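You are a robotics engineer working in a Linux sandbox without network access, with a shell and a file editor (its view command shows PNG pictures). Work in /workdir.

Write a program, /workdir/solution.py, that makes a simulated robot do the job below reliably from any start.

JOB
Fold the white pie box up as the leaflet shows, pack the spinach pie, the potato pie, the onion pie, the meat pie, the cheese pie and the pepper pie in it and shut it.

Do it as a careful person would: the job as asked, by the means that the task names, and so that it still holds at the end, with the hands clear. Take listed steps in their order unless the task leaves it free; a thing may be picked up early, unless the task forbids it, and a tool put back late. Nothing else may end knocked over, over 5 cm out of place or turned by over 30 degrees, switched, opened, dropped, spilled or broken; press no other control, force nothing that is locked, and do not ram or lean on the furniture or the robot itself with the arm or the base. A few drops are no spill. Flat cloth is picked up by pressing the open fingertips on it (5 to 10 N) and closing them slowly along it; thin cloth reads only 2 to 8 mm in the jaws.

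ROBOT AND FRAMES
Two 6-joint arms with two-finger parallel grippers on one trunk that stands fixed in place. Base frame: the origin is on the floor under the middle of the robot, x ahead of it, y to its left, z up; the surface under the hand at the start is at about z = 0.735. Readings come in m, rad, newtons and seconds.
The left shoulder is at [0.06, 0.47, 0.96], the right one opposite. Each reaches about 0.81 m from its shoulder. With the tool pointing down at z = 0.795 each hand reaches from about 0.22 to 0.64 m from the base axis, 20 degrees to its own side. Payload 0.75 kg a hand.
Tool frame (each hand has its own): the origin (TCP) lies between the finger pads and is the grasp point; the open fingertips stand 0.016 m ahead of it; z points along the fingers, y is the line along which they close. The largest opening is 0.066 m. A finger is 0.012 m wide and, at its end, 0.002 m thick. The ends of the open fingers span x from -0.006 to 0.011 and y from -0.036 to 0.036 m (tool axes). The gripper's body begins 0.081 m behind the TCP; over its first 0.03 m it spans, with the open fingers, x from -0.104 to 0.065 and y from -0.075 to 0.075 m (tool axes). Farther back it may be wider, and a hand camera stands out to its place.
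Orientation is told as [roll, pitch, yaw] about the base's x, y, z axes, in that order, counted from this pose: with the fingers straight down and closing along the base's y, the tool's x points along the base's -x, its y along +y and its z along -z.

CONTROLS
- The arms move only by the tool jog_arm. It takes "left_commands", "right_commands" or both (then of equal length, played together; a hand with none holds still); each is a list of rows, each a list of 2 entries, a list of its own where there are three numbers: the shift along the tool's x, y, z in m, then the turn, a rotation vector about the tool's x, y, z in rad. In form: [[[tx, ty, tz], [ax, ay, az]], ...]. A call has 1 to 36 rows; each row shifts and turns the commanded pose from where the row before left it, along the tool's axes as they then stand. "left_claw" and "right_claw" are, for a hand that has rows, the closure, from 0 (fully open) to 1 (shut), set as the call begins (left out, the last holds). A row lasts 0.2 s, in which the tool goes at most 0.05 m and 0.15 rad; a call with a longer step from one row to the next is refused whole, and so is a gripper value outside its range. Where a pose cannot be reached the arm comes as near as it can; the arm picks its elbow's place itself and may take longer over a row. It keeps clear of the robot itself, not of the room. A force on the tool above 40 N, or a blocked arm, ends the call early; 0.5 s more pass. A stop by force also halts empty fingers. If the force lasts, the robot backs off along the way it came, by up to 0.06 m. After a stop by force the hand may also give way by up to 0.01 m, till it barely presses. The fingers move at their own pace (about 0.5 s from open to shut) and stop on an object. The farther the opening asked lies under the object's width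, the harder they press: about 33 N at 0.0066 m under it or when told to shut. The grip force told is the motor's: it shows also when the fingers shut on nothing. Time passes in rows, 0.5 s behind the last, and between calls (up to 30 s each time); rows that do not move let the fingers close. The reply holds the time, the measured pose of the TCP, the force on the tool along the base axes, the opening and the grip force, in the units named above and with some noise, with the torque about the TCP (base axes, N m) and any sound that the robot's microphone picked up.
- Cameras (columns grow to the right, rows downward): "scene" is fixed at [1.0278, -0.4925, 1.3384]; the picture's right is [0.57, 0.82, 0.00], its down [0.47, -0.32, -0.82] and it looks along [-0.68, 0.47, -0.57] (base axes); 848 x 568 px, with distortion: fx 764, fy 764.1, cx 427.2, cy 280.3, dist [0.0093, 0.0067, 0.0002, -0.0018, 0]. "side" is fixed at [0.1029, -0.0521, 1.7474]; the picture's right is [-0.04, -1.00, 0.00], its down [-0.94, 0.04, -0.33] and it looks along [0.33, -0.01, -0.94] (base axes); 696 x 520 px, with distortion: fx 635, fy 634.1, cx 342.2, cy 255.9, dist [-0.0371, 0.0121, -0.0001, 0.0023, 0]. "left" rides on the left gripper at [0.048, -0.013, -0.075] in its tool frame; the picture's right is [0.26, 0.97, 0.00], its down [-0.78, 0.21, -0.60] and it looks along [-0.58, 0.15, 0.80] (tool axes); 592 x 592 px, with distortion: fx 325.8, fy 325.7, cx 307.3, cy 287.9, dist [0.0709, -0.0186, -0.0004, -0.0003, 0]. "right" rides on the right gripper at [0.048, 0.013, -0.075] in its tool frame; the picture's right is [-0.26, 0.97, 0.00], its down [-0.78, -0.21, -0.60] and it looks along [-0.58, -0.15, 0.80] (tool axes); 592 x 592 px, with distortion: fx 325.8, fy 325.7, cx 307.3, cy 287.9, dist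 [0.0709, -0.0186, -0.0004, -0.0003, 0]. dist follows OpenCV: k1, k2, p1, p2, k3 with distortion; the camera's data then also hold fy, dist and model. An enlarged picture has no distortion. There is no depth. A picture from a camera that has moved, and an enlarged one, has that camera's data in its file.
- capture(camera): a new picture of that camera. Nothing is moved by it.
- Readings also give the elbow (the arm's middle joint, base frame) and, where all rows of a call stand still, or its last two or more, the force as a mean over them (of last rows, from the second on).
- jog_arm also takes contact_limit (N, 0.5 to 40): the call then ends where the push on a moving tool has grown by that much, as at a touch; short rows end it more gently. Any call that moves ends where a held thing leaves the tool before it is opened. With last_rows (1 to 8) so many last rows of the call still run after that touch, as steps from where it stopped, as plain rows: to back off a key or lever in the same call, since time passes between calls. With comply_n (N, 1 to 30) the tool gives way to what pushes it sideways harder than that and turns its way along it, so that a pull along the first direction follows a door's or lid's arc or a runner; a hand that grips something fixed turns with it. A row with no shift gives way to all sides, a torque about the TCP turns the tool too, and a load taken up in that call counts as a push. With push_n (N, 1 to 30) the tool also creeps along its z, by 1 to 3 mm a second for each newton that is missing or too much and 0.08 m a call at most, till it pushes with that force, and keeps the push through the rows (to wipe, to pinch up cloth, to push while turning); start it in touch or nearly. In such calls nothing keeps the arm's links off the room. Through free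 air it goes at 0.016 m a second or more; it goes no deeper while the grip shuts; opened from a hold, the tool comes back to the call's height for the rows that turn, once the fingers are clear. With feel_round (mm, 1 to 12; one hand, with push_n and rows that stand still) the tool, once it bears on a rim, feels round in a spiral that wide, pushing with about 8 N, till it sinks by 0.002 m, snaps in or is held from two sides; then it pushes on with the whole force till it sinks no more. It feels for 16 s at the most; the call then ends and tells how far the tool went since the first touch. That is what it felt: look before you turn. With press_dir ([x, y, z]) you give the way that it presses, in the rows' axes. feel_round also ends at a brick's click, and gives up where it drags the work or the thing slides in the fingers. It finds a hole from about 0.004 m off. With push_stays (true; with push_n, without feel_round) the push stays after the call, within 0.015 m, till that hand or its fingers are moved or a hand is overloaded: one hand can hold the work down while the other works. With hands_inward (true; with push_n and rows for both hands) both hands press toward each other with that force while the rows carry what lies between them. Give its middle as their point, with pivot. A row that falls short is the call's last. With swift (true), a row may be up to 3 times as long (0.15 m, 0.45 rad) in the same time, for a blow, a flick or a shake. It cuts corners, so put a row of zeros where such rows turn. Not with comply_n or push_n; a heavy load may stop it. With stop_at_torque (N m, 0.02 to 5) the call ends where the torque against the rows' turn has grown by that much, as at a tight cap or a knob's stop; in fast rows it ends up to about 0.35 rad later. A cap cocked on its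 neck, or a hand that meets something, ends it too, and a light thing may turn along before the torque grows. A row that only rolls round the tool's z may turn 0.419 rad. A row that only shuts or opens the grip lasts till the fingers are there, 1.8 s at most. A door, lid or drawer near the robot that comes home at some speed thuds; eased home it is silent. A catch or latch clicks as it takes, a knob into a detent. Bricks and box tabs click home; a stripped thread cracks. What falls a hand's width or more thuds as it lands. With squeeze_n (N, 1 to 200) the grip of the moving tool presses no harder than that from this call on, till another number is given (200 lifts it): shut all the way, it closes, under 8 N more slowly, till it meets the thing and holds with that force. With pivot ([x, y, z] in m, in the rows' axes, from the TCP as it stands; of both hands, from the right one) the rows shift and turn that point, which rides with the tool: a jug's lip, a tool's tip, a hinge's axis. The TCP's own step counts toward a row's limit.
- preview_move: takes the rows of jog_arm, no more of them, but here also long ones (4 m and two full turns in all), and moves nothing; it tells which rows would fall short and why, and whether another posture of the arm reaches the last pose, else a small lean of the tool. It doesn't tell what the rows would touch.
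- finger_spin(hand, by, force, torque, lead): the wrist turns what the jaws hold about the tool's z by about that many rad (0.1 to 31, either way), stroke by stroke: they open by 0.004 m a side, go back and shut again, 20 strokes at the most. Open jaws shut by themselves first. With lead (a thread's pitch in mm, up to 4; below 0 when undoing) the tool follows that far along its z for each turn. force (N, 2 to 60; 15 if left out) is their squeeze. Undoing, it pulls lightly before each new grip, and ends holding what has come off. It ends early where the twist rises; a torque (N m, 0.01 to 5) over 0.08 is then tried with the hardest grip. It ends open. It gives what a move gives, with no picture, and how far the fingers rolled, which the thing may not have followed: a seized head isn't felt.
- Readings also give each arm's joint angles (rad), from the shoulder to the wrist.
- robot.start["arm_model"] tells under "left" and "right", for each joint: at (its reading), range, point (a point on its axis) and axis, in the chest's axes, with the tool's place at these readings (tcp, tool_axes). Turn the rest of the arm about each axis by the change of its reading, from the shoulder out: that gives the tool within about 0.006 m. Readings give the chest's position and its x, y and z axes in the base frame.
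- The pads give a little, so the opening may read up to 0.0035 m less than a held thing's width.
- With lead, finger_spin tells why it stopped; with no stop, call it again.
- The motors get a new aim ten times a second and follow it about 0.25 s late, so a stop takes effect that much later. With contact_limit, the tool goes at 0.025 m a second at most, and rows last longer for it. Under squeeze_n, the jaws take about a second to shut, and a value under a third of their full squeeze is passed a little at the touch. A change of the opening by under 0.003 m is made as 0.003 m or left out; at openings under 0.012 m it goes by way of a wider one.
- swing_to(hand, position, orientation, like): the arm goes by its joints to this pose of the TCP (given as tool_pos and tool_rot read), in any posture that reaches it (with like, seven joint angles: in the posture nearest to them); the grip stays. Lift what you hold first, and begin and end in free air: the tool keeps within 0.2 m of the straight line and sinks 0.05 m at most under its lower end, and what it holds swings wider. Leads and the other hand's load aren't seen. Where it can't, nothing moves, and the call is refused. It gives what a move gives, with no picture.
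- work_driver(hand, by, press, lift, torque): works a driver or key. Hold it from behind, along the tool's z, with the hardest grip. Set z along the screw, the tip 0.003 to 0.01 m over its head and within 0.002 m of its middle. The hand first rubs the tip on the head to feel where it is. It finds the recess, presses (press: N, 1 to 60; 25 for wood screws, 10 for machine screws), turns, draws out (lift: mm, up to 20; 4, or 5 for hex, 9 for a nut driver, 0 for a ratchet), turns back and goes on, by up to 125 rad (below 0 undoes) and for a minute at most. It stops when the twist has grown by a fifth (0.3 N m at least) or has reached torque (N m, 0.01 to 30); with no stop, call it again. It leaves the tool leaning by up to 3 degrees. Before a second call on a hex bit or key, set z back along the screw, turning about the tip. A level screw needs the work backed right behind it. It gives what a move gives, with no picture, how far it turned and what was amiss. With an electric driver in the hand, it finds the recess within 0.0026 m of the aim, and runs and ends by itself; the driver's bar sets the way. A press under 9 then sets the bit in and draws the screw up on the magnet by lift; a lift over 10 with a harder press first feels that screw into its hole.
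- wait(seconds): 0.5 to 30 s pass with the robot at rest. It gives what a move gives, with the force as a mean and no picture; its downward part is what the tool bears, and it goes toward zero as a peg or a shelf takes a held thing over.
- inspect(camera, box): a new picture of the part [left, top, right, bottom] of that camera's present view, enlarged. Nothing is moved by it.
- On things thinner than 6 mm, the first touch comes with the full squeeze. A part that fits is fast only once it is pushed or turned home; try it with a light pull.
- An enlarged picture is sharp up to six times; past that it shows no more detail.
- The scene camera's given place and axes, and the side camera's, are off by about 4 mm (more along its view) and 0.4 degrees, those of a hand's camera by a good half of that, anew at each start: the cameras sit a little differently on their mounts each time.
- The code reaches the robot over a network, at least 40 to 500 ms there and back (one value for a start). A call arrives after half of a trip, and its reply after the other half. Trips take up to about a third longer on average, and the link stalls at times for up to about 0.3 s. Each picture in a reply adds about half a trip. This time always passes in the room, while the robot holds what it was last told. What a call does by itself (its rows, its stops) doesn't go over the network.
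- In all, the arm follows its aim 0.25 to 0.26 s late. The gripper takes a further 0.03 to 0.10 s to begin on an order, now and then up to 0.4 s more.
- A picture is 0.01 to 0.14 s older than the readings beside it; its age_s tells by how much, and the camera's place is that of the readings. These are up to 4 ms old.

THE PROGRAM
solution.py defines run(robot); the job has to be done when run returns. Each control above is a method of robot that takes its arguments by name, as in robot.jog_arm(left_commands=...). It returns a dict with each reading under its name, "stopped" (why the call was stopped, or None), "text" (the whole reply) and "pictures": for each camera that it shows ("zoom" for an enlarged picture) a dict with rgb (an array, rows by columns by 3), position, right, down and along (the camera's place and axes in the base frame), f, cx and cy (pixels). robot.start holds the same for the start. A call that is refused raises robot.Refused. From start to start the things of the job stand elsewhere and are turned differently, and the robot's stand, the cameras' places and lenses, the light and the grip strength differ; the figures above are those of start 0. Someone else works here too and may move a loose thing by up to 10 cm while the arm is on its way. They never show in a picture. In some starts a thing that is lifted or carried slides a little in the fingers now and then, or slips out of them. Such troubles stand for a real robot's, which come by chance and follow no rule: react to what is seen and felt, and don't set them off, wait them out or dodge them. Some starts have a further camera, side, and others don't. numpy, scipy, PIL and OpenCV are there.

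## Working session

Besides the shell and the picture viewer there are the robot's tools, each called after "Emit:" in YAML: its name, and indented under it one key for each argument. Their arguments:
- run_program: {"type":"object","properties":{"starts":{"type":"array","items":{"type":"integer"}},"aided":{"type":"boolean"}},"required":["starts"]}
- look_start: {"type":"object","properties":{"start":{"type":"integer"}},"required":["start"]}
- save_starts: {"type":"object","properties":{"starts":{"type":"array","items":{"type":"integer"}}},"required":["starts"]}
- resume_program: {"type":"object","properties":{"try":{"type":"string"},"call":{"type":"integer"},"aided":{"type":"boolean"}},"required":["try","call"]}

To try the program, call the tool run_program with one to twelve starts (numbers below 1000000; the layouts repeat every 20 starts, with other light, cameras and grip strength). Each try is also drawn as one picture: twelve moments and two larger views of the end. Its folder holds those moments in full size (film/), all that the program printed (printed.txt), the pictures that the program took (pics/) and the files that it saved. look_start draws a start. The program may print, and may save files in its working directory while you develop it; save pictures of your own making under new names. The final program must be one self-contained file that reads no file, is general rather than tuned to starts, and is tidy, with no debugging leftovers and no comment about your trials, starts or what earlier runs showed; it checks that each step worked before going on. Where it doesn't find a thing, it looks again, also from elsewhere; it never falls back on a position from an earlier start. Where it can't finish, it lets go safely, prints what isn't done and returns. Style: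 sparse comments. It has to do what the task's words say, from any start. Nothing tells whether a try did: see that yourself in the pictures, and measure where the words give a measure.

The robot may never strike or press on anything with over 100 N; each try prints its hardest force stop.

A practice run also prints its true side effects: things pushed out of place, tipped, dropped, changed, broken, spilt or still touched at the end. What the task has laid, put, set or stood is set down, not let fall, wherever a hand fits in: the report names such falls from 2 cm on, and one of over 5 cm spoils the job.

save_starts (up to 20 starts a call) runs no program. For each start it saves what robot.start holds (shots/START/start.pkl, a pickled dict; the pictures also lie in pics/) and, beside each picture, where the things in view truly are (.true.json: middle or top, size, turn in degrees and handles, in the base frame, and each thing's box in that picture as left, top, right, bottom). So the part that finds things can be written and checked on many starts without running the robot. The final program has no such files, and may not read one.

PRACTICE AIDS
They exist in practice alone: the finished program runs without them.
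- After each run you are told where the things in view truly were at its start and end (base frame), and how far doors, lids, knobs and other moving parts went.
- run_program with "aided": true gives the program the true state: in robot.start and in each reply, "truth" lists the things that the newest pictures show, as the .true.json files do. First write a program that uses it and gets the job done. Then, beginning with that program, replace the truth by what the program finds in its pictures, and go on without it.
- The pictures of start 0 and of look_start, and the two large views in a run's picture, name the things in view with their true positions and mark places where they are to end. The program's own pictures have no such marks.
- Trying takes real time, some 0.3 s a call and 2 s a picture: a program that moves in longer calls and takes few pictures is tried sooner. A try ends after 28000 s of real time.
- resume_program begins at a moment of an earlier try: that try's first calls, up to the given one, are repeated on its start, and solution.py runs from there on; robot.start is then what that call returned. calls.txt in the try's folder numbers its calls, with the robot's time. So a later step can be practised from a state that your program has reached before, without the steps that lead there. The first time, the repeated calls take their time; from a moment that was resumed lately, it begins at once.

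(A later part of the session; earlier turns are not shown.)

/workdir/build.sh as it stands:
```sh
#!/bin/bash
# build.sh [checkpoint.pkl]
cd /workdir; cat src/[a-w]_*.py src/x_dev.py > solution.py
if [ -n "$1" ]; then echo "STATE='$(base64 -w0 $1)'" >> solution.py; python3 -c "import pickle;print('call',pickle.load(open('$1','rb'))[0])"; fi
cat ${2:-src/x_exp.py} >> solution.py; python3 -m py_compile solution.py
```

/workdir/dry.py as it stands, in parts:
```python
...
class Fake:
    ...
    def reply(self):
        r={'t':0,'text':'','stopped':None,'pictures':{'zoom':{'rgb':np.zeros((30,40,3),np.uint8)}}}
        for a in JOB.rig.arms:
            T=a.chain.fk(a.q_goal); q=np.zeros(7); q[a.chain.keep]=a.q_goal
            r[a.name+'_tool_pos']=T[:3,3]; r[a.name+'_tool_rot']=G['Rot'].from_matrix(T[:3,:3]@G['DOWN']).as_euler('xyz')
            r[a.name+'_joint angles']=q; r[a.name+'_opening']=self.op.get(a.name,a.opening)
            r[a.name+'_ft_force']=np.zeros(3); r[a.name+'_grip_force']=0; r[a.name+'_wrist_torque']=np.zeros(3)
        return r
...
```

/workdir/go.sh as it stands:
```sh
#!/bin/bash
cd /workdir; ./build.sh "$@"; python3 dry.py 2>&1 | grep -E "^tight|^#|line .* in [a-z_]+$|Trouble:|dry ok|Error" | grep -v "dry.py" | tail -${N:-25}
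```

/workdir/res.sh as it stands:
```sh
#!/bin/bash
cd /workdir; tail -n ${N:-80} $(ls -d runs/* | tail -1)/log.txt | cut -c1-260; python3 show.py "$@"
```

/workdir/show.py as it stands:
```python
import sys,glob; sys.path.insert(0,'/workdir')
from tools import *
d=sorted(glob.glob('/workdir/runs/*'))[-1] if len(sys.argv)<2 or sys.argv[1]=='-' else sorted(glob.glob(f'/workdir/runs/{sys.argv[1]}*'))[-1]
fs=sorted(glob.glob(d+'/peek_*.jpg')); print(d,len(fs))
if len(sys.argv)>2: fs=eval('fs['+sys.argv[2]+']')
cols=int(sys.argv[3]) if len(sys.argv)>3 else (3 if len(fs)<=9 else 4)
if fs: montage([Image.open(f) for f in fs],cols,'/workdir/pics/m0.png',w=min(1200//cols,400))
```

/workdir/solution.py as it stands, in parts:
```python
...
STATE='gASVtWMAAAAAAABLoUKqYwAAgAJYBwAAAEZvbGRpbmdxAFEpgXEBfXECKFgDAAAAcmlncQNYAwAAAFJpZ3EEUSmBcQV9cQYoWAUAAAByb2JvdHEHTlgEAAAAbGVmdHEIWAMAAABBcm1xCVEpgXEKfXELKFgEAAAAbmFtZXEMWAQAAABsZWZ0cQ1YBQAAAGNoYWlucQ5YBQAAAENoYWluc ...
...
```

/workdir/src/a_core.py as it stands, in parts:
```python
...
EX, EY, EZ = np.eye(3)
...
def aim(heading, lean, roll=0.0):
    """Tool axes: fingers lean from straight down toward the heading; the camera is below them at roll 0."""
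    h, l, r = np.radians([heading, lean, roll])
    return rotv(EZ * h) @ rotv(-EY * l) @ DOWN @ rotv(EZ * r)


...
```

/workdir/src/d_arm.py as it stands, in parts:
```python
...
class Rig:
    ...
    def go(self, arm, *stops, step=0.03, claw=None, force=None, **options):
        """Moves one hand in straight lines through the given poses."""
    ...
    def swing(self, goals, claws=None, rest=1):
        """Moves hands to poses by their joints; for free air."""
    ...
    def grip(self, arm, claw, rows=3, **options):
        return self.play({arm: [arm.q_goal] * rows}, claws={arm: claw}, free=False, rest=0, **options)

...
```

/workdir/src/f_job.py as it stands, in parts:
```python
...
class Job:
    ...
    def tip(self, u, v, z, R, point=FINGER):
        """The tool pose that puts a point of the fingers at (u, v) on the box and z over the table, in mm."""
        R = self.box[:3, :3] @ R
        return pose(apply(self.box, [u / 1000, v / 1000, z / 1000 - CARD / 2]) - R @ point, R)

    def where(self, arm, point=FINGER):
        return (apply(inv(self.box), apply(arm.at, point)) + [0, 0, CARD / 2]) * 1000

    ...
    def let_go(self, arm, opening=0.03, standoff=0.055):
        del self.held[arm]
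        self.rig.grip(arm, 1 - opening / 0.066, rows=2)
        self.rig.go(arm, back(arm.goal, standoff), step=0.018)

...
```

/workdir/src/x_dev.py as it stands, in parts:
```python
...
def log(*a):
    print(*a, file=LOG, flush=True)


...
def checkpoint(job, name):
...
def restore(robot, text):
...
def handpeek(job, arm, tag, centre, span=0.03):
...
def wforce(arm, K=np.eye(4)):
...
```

```bash
cd /workdir && ./res.sh
```

```text
@ 162 start 0.0157 ear-=90 top=97 inner=60 front=88 heel-=91 side-=90 side+=90 x=412.0 y=62.0 yaw=0.0 z 0 tilt 0
    [ 0.6  0.3 -5. ] 32.6 [-38.  -89.2  26.5]
@ 164 22 0.022 ear-=90 top=96 inner=54 front=88 heel-=91 side-=90 side+=90 x=411.0 y=61.0 yaw=-0.3 z 1 tilt 0
    [ 0.9  0.2 -4.7] 1.5 [-41.5 -87.3  22.9]
@ 166 raised 0.0223 ear-=90 top=96 inner=53 front=88 heel-=91 side-=90 side+=90 x=411.0 y=60.0 yaw=-0.3 z 1 tilt 0
    [-0.1 -0.9 -1.6] 2.4 [-41.6 -87.1  23.3]
@ 168 shut 0.0168 ear-=90 top=95 inner=64 front=88 heel-=91 side-=90 side+=90 x=412.0 y=61.0 yaw=0.0 z 1 tilt 0
    [ 0.  -0.5 -1.9] 33.3 [-40.3 -88.8  23.5]
@ 170 raised 0.0168 ear-=90 top=94 inner=65 front=88 heel-=91 side-=90 side+=90 x=411.0 y=61.0 yaw=0.0 z 1 tilt 0
    [-0.3 -0.9 -0.6] 32.6 [-40.6 -89.2  24.4]
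@ 172 loose 0.0165 ear-=90 top=93 inner=66 front=88 heel-=91 side-=90 side+=90 x=411.0 y=61.0 yaw=0.0 z 1 tilt 0
    [-0.2 -0.9 -0.6] 32.2 [-40.6 -89.3  24.8]
@ 174 down 0.0165 ear-=90 top=92 inner=68 front=89 heel-=91 side-=90 side+=89 x=412.0 y=62.0 yaw=0.0 z 1 tilt 0
    [ 0.5  0.3 -5. ] 31.3 [-39.  -87.7  23.1]
CHECKPOINT f 174
@ 177 off 0.0525 ear-=87 top=56 inner=37 front=52 heel-=91 side-=90 heel+=99 x=411.0 y=60.0 yaw=-0.8 z 1 tilt 0
    [ 0.  -0.2  0.6] 0.0 [-44.9 -91.   75.1]
/workdir/runs/053_start13 8
```

```bash
cd /workdir && cat > src/x_exp.py <<'E'


def experiment(robot):
    job = self = restore(robot, STATE); job.__class__ = Folding; rig = job.rig
    arm, left = self.right, self.left

    def see(tag):
        handpeek(self, left, f'{tag} {arm.opening}', (62, -90, 8), 0.028); log('   ', wforce(arm), rig.reply['right_grip_force'], self.where(arm))
    T0 = arm.goal
    job.let_go(left, 0.025, 0.04)
    rig.swing({left: self.tip(45, 40, 30, aim(-90, 25, 0))}, claws={left: 0})
    job.look(left, 'caged')
    checkpoint(job, 'watch')
    see('pinched')
    rig.grip(arm, 1 - 0.014 / 0.066)
    see('14')
    rig.grip(arm, 1 - 0.010 / 0.066)
    see('10')
    rig.grip(arm, 1)
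    see('shut')
    for f in (15, 30):
        rig.go(arm, T0, force=-f * EZ, rest=3)
        see(f'push {f}')
E
./go.sh runs/046_start13/ck_f.pkl
```

```text
call 156
dry ok 8 calls 32 rows
```

Emit:
resume_program:
  try: "046_start13"
  call: 156
  aided: true

```text
start 13: the program ran to its end; ended at 306 s after 15 calls; force stops 1, the hardest at 40 N; side effects: pie box front is still touched; pie box inner is still touched; picture: runs/054_start13/film.png
truly, at the start (base frame, m): white pie box middle [0.437, 0.024, 0.736], turned -1.0 degrees; spinach pie middle [0.407, -0.229, 0.75], turned -99.0 degrees; white pie box inside top [0.437, 0.026, 0.738], turned -1.0 degrees; potato pie middle [0.487, -0.234, 0.75], turned -90.0 degrees; onion pie middle [0.567, -0.239, 0.75], turned -81.0 degrees; meat pie middle [0.406, -0.31, 0.75], turned -99.0 degrees; cheese pie middle [0.486, -0.314, 0.75], turned -90.0 degrees; pepper pie middle [0.566, -0.319, 0.75], turned -81.0 degrees; pierced wind cover middle [0.432, -0.455, 0.77], turned -90.0 degrees; baking tray middle [0.488, -0.274, 0.739], turned -93.0 degrees; bowl grommet middle [0.337, -0.45, 0.755], turned -90.0 degrees; brass shaft sleeve middle [0.332, -0.53, 0.775], turned -90.0 degrees; clay pipe bowl middle [0.412, -0.555, 0.772], turned -90.0 degrees; white pie box inner wall middle [0.433, -0.143, 0.736], turned to 0.0 degrees (shut 90.0, open 0.0); white pie box left side middle [0.323, 0.027, 0.736], turned to 0.0 degrees (shut 90.0, open 0.0); white pie box wall top middle [0.433, -0.119, 0.736], turned to 0.0 degrees (shut 90.0, open 0.0)
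truly, at the end (base frame, m): white pie box middle [0.41, 0.064, 0.738], turned 0.0 degrees; spinach pie middle [0.407, -0.229, 0.75], turned -99.0 degrees; white pie box inside top [0.41, 0.066, 0.739], turned 0.0 degrees; potato pie middle [0.487, -0.234, 0.75], turned -90.0 degrees; onion pie middle [0.567, -0.239, 0.75], turned -81.0 degrees; meat pie middle [0.406, -0.31, 0.75], turned -99.0 degrees; cheese pie middle [0.486, -0.314, 0.75], turned -90.0 degrees; pepper pie middle [0.566, -0.319, 0.75], turned -81.0 degrees; white pie box left front ear middle [0.345, -0.029, 0.759], turned to 90.0 degrees (shut 90.0, open 0.0); white pie box wall top middle [0.41, -0.029, 0.781], turned to 59.7 degrees (shut 90.0, open 0.0); white pie box inner wall middle [0.41, -0.026, 0.762], turned to 119.6 degrees (shut 90.0, open 0.0); white pie box front wall middle [0.41, -0.033, 0.758], turned to 90.6 degrees (shut 90.0, open 0.0); white pie box right back ear middle [0.479, 0.153, 0.761], turned to 98.6 degrees (shut 90.0, open 0.0); white pie box right side middle [0.503, 0.064, 0.759], turned to 87.6 degrees (shut 90.0, open 0.0); white pie box right front ear middle [0.476, -0.029, 0.759], turned to 90.0 degrees (shut 90.0, open 0.0); white pie box back wall middle [0.41, 0.182, 0.738], turned to -0.9 degrees (shut 90.0, open 0.0)
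truly, parts that move: white pie box inner wall turns from 90 (shut) to 0 (open) degrees: 0 at the start, 0 to 120.9 on the way, 119.6 at the end; white pie box left side turns from 90 (shut) to 0 (open) degrees: 0 at the start, 0 to 90.3 on the way, 90 at the end; white pie box wall top turns from 90 (shut) to 0 (open) degrees: 0 at the start, 0 to 65.1 on the way, 59.7 at the end; white pie box left front ear turns from 90 (shut) to 0 (open) degrees: 89.8 at the start, 89.5 to 90 on the way, 90 at the end; white pie box front wall turns from 90 (shut) to 0 (open) degrees: 90.3 at the start, 89.3 to 90.6 on the way, 90.6 at the end; white pie box left back ear turns from 90 (shut) to 0 (open) degrees: 91.1 at the start, 91.1 to 91.1 on the way, 91.1 at the end; white pie box back wall turns from 90 (shut) to 0 (open) degrees: -0 at the start, -1.1 to -0 on the way, -0.9 at the end; white pie box right side turns from 90 (shut) to 0 (open) degrees: 87.9 at the start, 87.5 to 87.9 on the way, 87.6 at the end
EXC
```

```bash
cd /workdir && ./res.sh
```

```text
look 160 caged x=411.0 y=62.0 yaw=0.0 front=90 top=65 inner=115 ear-=90 heel+=99 heel-=91 ear+=90 side+=88 side-=90 0
CHECKPOINT watch 160
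@ 162 pinched 0.0081 ear-=90 top=65 inner=115 front=90 side+=88 heel+=99 ear+=90 x=411.0 y=62.0 yaw=0.0 z 0 tilt 0
    [ 0.1  0.6 -1.9] 22.2 [-37.5 -94.4  24.6]
@ 164 14 0.0142 ear-=90 top=56 inner=110 front=89 side+=88 heel+=99 ear+=90 x=411.0 y=61.0 yaw=0.0 z 0 tilt 0
    [ 0.1  0.2 -1.7] 2.1 [-38.6 -93.3  24. ]
@ 166 10 0.0087 ear-=90 top=56 inner=113 front=90 side+=88 heel+=99 ear+=90 x=410.0 y=63.0 yaw=0.0 z 1 tilt 0
    [-0.1 -0.2 -1.2] 9.7 [-38.8 -92.7  23.4]
@ 168 shut 0.0078 ear-=90 top=58 inner=121 front=91 side+=88 heel+=99 ear+=90 x=411.0 y=64.0 yaw=0.0 z 2 tilt 1
    [-0.4 -0.5 -0.4] 31.3 [-38.7 -92.5  23.1]
@ 170 push 15 0.0078 ear-=90 top=59 inner=120 front=91 side+=88 heel+=99 ear+=90 x=410.0 y=64.0 yaw=0.0 z 2 tilt 1
    [ -0.4  -0.5 -14.6] 30.8 [-38.7 -92.7  22.9]
stopped: stopped in row 4 (right hand): the force on the tool passed its limit at 40 N (the readings are from after the stop); th
Traceback (most recent call last):
  File "solution.py", line 1022, in run
    experiment(robot)
    ~~~~~~~~~~^^^^^^^
  File "solution.py", line 1144, in experiment
    rig.go(arm, T0, force=-f * EZ, rest=3)
    ~~~~~~^^^^^^^^^^^^^^^^^^^^^^^^^^^^^^^^
  File "solution.py", line 543, in go
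    return self.follow({arm: path}, claws=None if claw is None else {arm: claw},
           ~~~~~~~~~~~^^^^^^^^^^^^^^^^^^^^^^^^^^^^^^^^^^^^^^^^^^^^^^^^^^^^^^^^^^
  File "solution.py", line 535, in follow
    return self.play({arm: arm.joints(path) for arm, path in paths.items()}, **options)
           ~~~~~~~~~^^^^^^^^^^^^^^^^^^^^^^^^^^^^^^^^^^^^^^^^^^^^^^^^^^^^^^^^^^^^^^^^^^^
  File "solution.py", line 523, in play
    raise Trouble('a hand ran into something')
<run_path>.Trouble: a hand ran into something

/workdir/runs/054_start13 5
```

View /workdir/pics/m0.png

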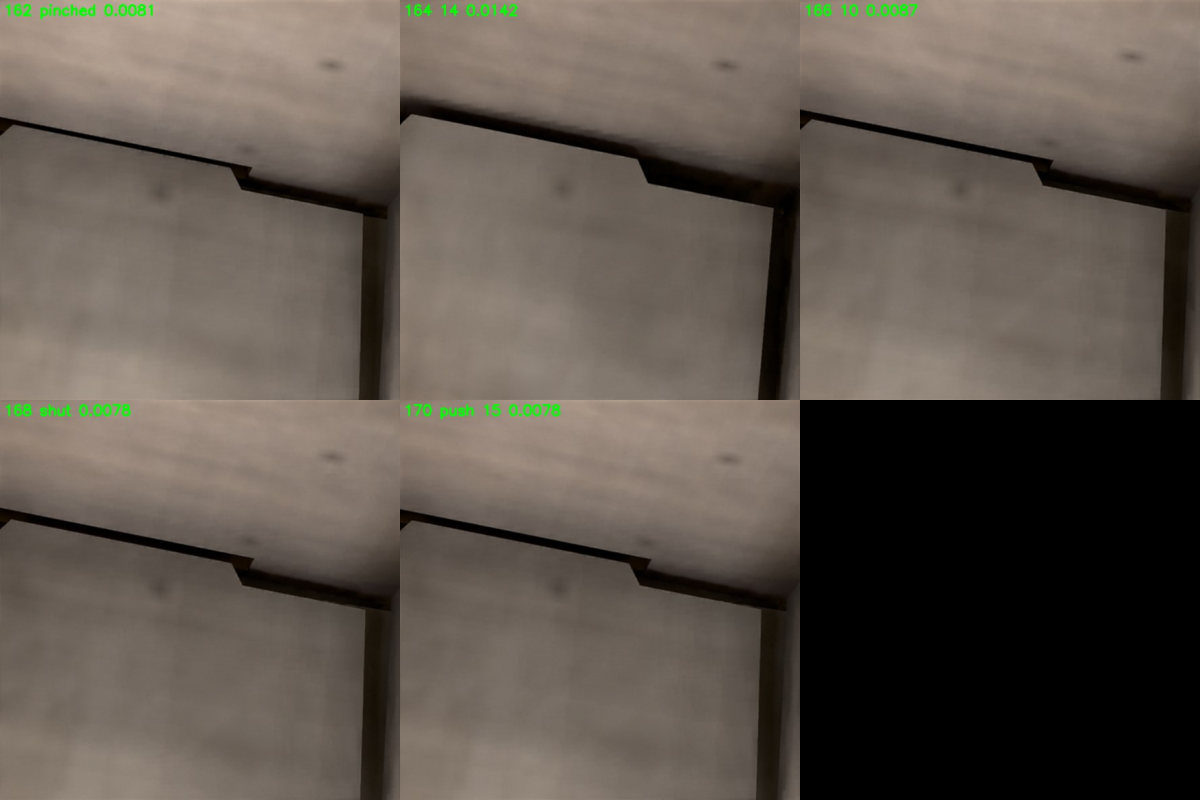

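```bash
cd /workdir && ls && wc -l src/*.py
```

```text
__pycache__
build.sh
clear.py
dry.py
go.sh
kin.py
pics
pnp.pkl
res.sh
runs
shots
show.py
solution.py
src
start0
t_blank.py
t_cal.py
t_fing.py
t_fr2.py
t_fr3.py
t_fric.py
t_n.py
t_pnp.py
t_tr.py
tools.py
  106 src/a_core.py
  154 src/b_box.py
  115 src/c_see.py
  191 src/d_arm.py
   63 src/e_cal.py
  160 src/f_job.py
  128 src/g_fold.py
  204 src/x_dev.py
   23 src/x_exp.py
   40 src/x_exp1.py
   29 src/x_exp2.py
   14 src/x_exp3.py
   15 src/x_fric.py
 1242 total
```

```bash
cd /workdir && cat src/a_core.py src/b_box.py
```

```text
from itertools import product

import numpy as np
import cv2
from scipy.optimize import least_squares
from scipy.spatial.transform import Rotation as Rot

DOWN = np.diag([-1.0, 1.0, -1.0])
TIP = 0.016
EX, EY, EZ = np.eye(3)


def rotv(v):
    return cv2.Rodrigues(np.asarray(v, float))[0]


def logr(R):
    return Rot.from_matrix(R).as_rotvec()


def unit(v):
    v = np.asarray(v, float)
    return v / np.linalg.norm(v)


def pose(p, R=np.eye(3)):
    T = np.eye(4)
    T[:3, :3], T[:3, 3] = R, p
    return T


def inv(T):
    return pose(-T[:3, :3].T @ T[:3, 3], T[:3, :3].T)


def apply(T, P):
    return np.asarray(P, float) @ T[:3, :3].T + T[:3, 3]


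def turn_about(point, axis, angle):
    R = rotv(np.asarray(axis, float) * angle)
    return pose(point - R @ point, R)


def up(T, height):
    return pose(EZ * height) @ T


def back(T, distance):
    return T @ pose(-EZ * distance)


def blend(A, B, s):
    return pose(A[:3, 3] + s * (B[:3, 3] - A[:3, 3]), A[:3, :3] @ rotv(s * logr(A[:3, :3].T @ B[:3, :3])))


def line(A, B, step=0.03, turn=0.12):
    n = max(np.linalg.norm(B[:3, 3] - A[:3, 3]) / step, np.linalg.norm(logr(A[:3, :3].T @ B[:3, :3])) / turn)
    n = max(1, int(np.ceil(n - 1e-9)))
    return [blend(A, B, (i + 1) / n) for i in range(n)]


def aim(heading, lean, roll=0.0):
    """Tool axes: fingers lean from straight down toward the heading; the camera is below them at roll 0."""
    h, l, r = np.radians([heading, lean, roll])
    return rotv(EZ * h) @ rotv(-EY * l) @ DOWN @ rotv(EZ * r)


class Chain:
    """Kinematics of one arm from the robot's own description."""

    def __init__(self, model, chest):
        keep = [0, 1, 3, 4, 5, 6]
        self.keep = keep
        self.at = np.array(model['at'])[keep]
        self.range = np.array(model['range'])[keep]
        self.point = np.array(model['point'])[keep] + chest
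        self.axis = np.array([unit(model['axis'][i]) for i in keep])
        u, _, vt = np.linalg.svd(np.array(model['tool_axes']).T)
        self.home = pose(np.array(model['tcp']) + chest, u @ vt)

    def frames(self, q):
        T, pts, axes = np.eye(4), [], []
        for p, a, d in zip(self.point, self.axis, q - self.at):
            pts.append(apply(T, p))
            axes.append(T[:3, :3] @ a)
            T = T @ turn_about(p, a, d)
        return T @ self.home, np.array(pts), np.array(axes)

    def fk(self, q):
        return self.frames(q)[0]

    def jac(self, q):
        T, pts, axes = self.frames(q)
        return T, np.vstack([np.cross(axes, T[:3, 3] - pts).T, axes.T])

    def ik(self, goal, q):
        q = np.array(q, float)
        for _ in range(60):
            T, J = self.jac(q)
            e = np.r_[goal[:3, 3] - T[:3, 3], logr(goal[:3, :3] @ T[:3, :3].T)]
            if np.abs(e).max() < 1e-4:
                break
            d = J.T @ np.linalg.solve(J @ J.T + 1e-4 * np.eye(6), e)
            q = np.clip(q + d * min(1, 0.3 / np.abs(d).max()), *self.range.T)
        return q, np.abs(e).max()


# The blank, in mm: u across it, v along it toward the lid; the origin is in the middle of the floor panel.
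CARD, TABLE = 0.003, 0.735


def _mirror(points):
    return [(-u, v) for u, v in reversed(points)]


def _panels():
    def both(half):
        return half + _mirror(half)

    panels = {
        'floor': (None, None, both([(91.5, -96.5), (91.5, 96.5)])),
        'front': ('floor', ((0, -96.5), (-1, 0)), both([(92.7, -140.5), (92.7, -96.5)])),
        'top': ('front', ((0, -139.5), (-1, 0)), both([(88.4, -146.3), (88.8, -140.5)])),
        'inner': ('top', ((0, -146.3), (-1, 0)), both([(85.5, -188.5), (88.4, -146.3)])),
        'back': ('floor', ((0, 96.5), (1, 0)), both([(91.3, 96.5), (91.3, 139.7)])),
        'lid': ('back', ((0, 139.5), (1, 0)), both([(87.6, 139.7), (87.6, 322.2)])),
        'lip': ('lid', ((0, 321.5), (1, 0)), both([(81.5, 322.2), (70.3, 356.2)])),
    }
    for s in (1, -1):
        def side(points):
            return points if s > 0 else _mirror(points)
        panels['side', s] = ('floor', ((91.5 * s, 0), (0, -s)),
                             side([(91.5, -93.5), (134.4, -93.5), (134.4, 93.5), (91.5, 93.5)]))
        panels['ear', s] = (('side', s), ((0, -93.3), (-1, 0)),
                            side([(94.8, -149.7), (122.4, -149.7), (132.3, -130.2), (132.3, -93.5), (94.8, -93.5)]))
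        panels['heel', s] = (('side', s), ((0, 93.3), (1, 0)),
                             side([(94.8, 93.5), (132.3, 93.5), (132.3, 123.2), (122.2, 143), (94.8, 143)]))
        panels['wing', s] = ('lid', ((86.5 * s, 0), (0, -s)),
                             side([(87.6, 146), (96, 149), (104.5, 156), (113, 167.3), (121.6, 183), (121.6, 302),
                                   (87.6, 315)]))
    out = {}
    for name, (parent, hinge, outline) in panels.items():
        if hinge:
            hinge = (np.r_[hinge[0], 0] / 1000, np.r_[hinge[1], 0.0])
        out[name] = (parent, hinge, np.array(outline) / 1000)
    return out


PANELS = _panels()
SLOTS = [np.array([(a, -93), (a, -88.2), (b, -88.2), (b, -93)]) / 1000 for a, b in ((32.2, 68.5), (-68.5, -32.2))]
TABS = [np.array([(a, -188.5), (a + 1.5, -191.4), (b - 1.5, -191.4), (b, -188.5)]) / 1000
        for a, b in ((32.5, 68.5), (-68.5, -32.5))]


def panel_frames(angles):
    """Each panel's pose in the box frame for fold angles in degrees."""
    frames = {}
    for name, (parent, hinge, _) in PANELS.items():
        if parent is None:
            frames[name] = np.eye(4)
        else:
            frames[name] = frames[parent] @ turn_about(*hinge, np.radians(angles.get(name, 0.0)))
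    return frames


def _inside(outline, xy, margin=0.0):
    edge = np.roll(outline, -1, 0) - outline
    normal = np.c_[edge[:, 1], -edge[:, 0]] / np.linalg.norm(edge, axis=1)[:, None]
    return (xy @ normal.T - (outline * normal).sum(1) < margin).all(1)


def _free_edges(step=0.004):
    """Points along the cut edges of each panel, with their outward normals."""
    out = {}
    for name, (_, _, outline) in PANELS.items():
        loops = [outline] + (SLOTS if name == 'floor' else TABS if name == 'inner' else [])
        pts, normals = [], []
        for loop in loops:
            for a, b in zip(loop, np.roll(loop, -1, 0)):
                length = np.linalg.norm(b - a)
                n = int(round(length / step))
                for i in range(n):
                    pts.append(a + (b - a) * (i + 0.5) / n)
                    normals.append(np.array([b[1] - a[1], a[0] - b[0]]) / length)
        pts, normals = np.array(pts), np.array(normals)
        beyond = pts + 0.0004 * normals
        joined = np.any([_inside(p[2], beyond) for p in PANELS.values()] + [_inside(t, beyond) for t in TABS], 0)
        joined &= ~np.any([_inside(s[::-1], beyond) for s in SLOTS], 0)
        out[name] = (pts, normals, ~joined)
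    return out


EDGES = _free_edges()


class View:
    """One picture with its lens; T is the camera's pose as the robot gives it."""

    def __init__(self, picture):
        self.rgb = picture['rgb']
        axes = np.c_[picture['right'], picture['down'], picture['along']]
        u, _, vt = np.linalg.svd(axes)
        self.T = pose(picture['position'], u @ vt)
        self.f = np.array([picture['f'], picture.get('fy', picture['f'])])
        self.c = np.array([picture['cx'], picture['cy']])
        dist = picture.get('dist')
        self.dist = np.zeros(5) if dist is None else np.asarray(dist, float)
        self.size = np.array(self.rgb.shape[1::-1])

    def pixels(self, P):
        """Pixels of points given in the camera's frame."""
        z = np.maximum(P[..., 2], 1e-3)
        x, y = np.clip(P[..., 0] / z, -1.3, 1.3), np.clip(P[..., 1] / z, -1.3, 1.3)
        k1, k2, p1, p2, k3 = self.dist
        r2 = x * x + y * y
        g = 1 + r2 * (k1 + r2 * (k2 + r2 * k3))
        xd = x * g + 2 * p1 * x * y + p2 * (r2 + 2 * x * x)
        yd = y * g + p1 * (r2 + 2 * y * y) + 2 * p2 * x * y
        return np.stack([xd, yd], -1) * self.f + self.c

    def rays(self, px):
        K = np.array([[self.f[0], 0, self.c[0]], [0, self.f[1], self.c[1]], [0, 0, 1]])
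        xy = cv2.undistortPoints(np.asarray(px, float).reshape(-1, 1, 2), K, self.dist).reshape(-1, 2)
        return np.c_[xy, np.ones(len(xy))]

    def within(self, px, margin=2):
        return ((px >= margin) & (px <= self.size - 1 - margin)).all(-1)


def sample(image, px):
    px = px.astype(np.float32)
    flat = px.reshape(-1, px.shape[-2], 2)
    out = cv2.remap(image, flat[..., 0], flat[..., 1], cv2.INTER_LINEAR, borderMode=cv2.BORDER_REPLICATE)
    return out.reshape(px.shape[:-1] + image.shape[2:])


CORNERS = {name: np.array([[u, v, z] for u, v in outline for z in (-CARD / 2, CARD / 2)])
           for name, (_, _, outline) in PANELS.items()}


def placed(state):
    """Each panel's pose in the room, the box resting on the table.

    A state holds x and y in m and, in degrees, yaw, roll (far side up), pitch (front up) and the folds."""
    yaw, roll, pitch = np.radians([state.get(key, 0.0) for key in ('yaw', 'roll', 'pitch')])
    T = pose([state['x'], state['y'], 0], rotv(EZ * yaw) @ rotv(-EY * roll) @ rotv(-EX * pitch))
    frames = {name: T @ F for name, F in panel_frames(state).items()}
    lowest = min(apply(F, CORNERS[name])[:, 2].min() for name, F in frames.items())
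    return {name: pose(EZ * (TABLE - lowest + state.get('rise', 0.0))) @ F for name, F in frames.items()}


def between(a, b, s):
    return {**a, **{key: a.get(key, 0.0) + s * (value - a.get(key, 0.0)) for key, value in b.items()}}


def crease(name, along=0.0):
    """A frame on a panel's crease, in the panel's own: x runs to its free edge, z out of its inner face."""
    point, axis = PANELS[name][1]
    return pose(point + np.abs(axis) * along / 1000, np.c_[np.cross(-axis, EZ), -axis, EZ])
```

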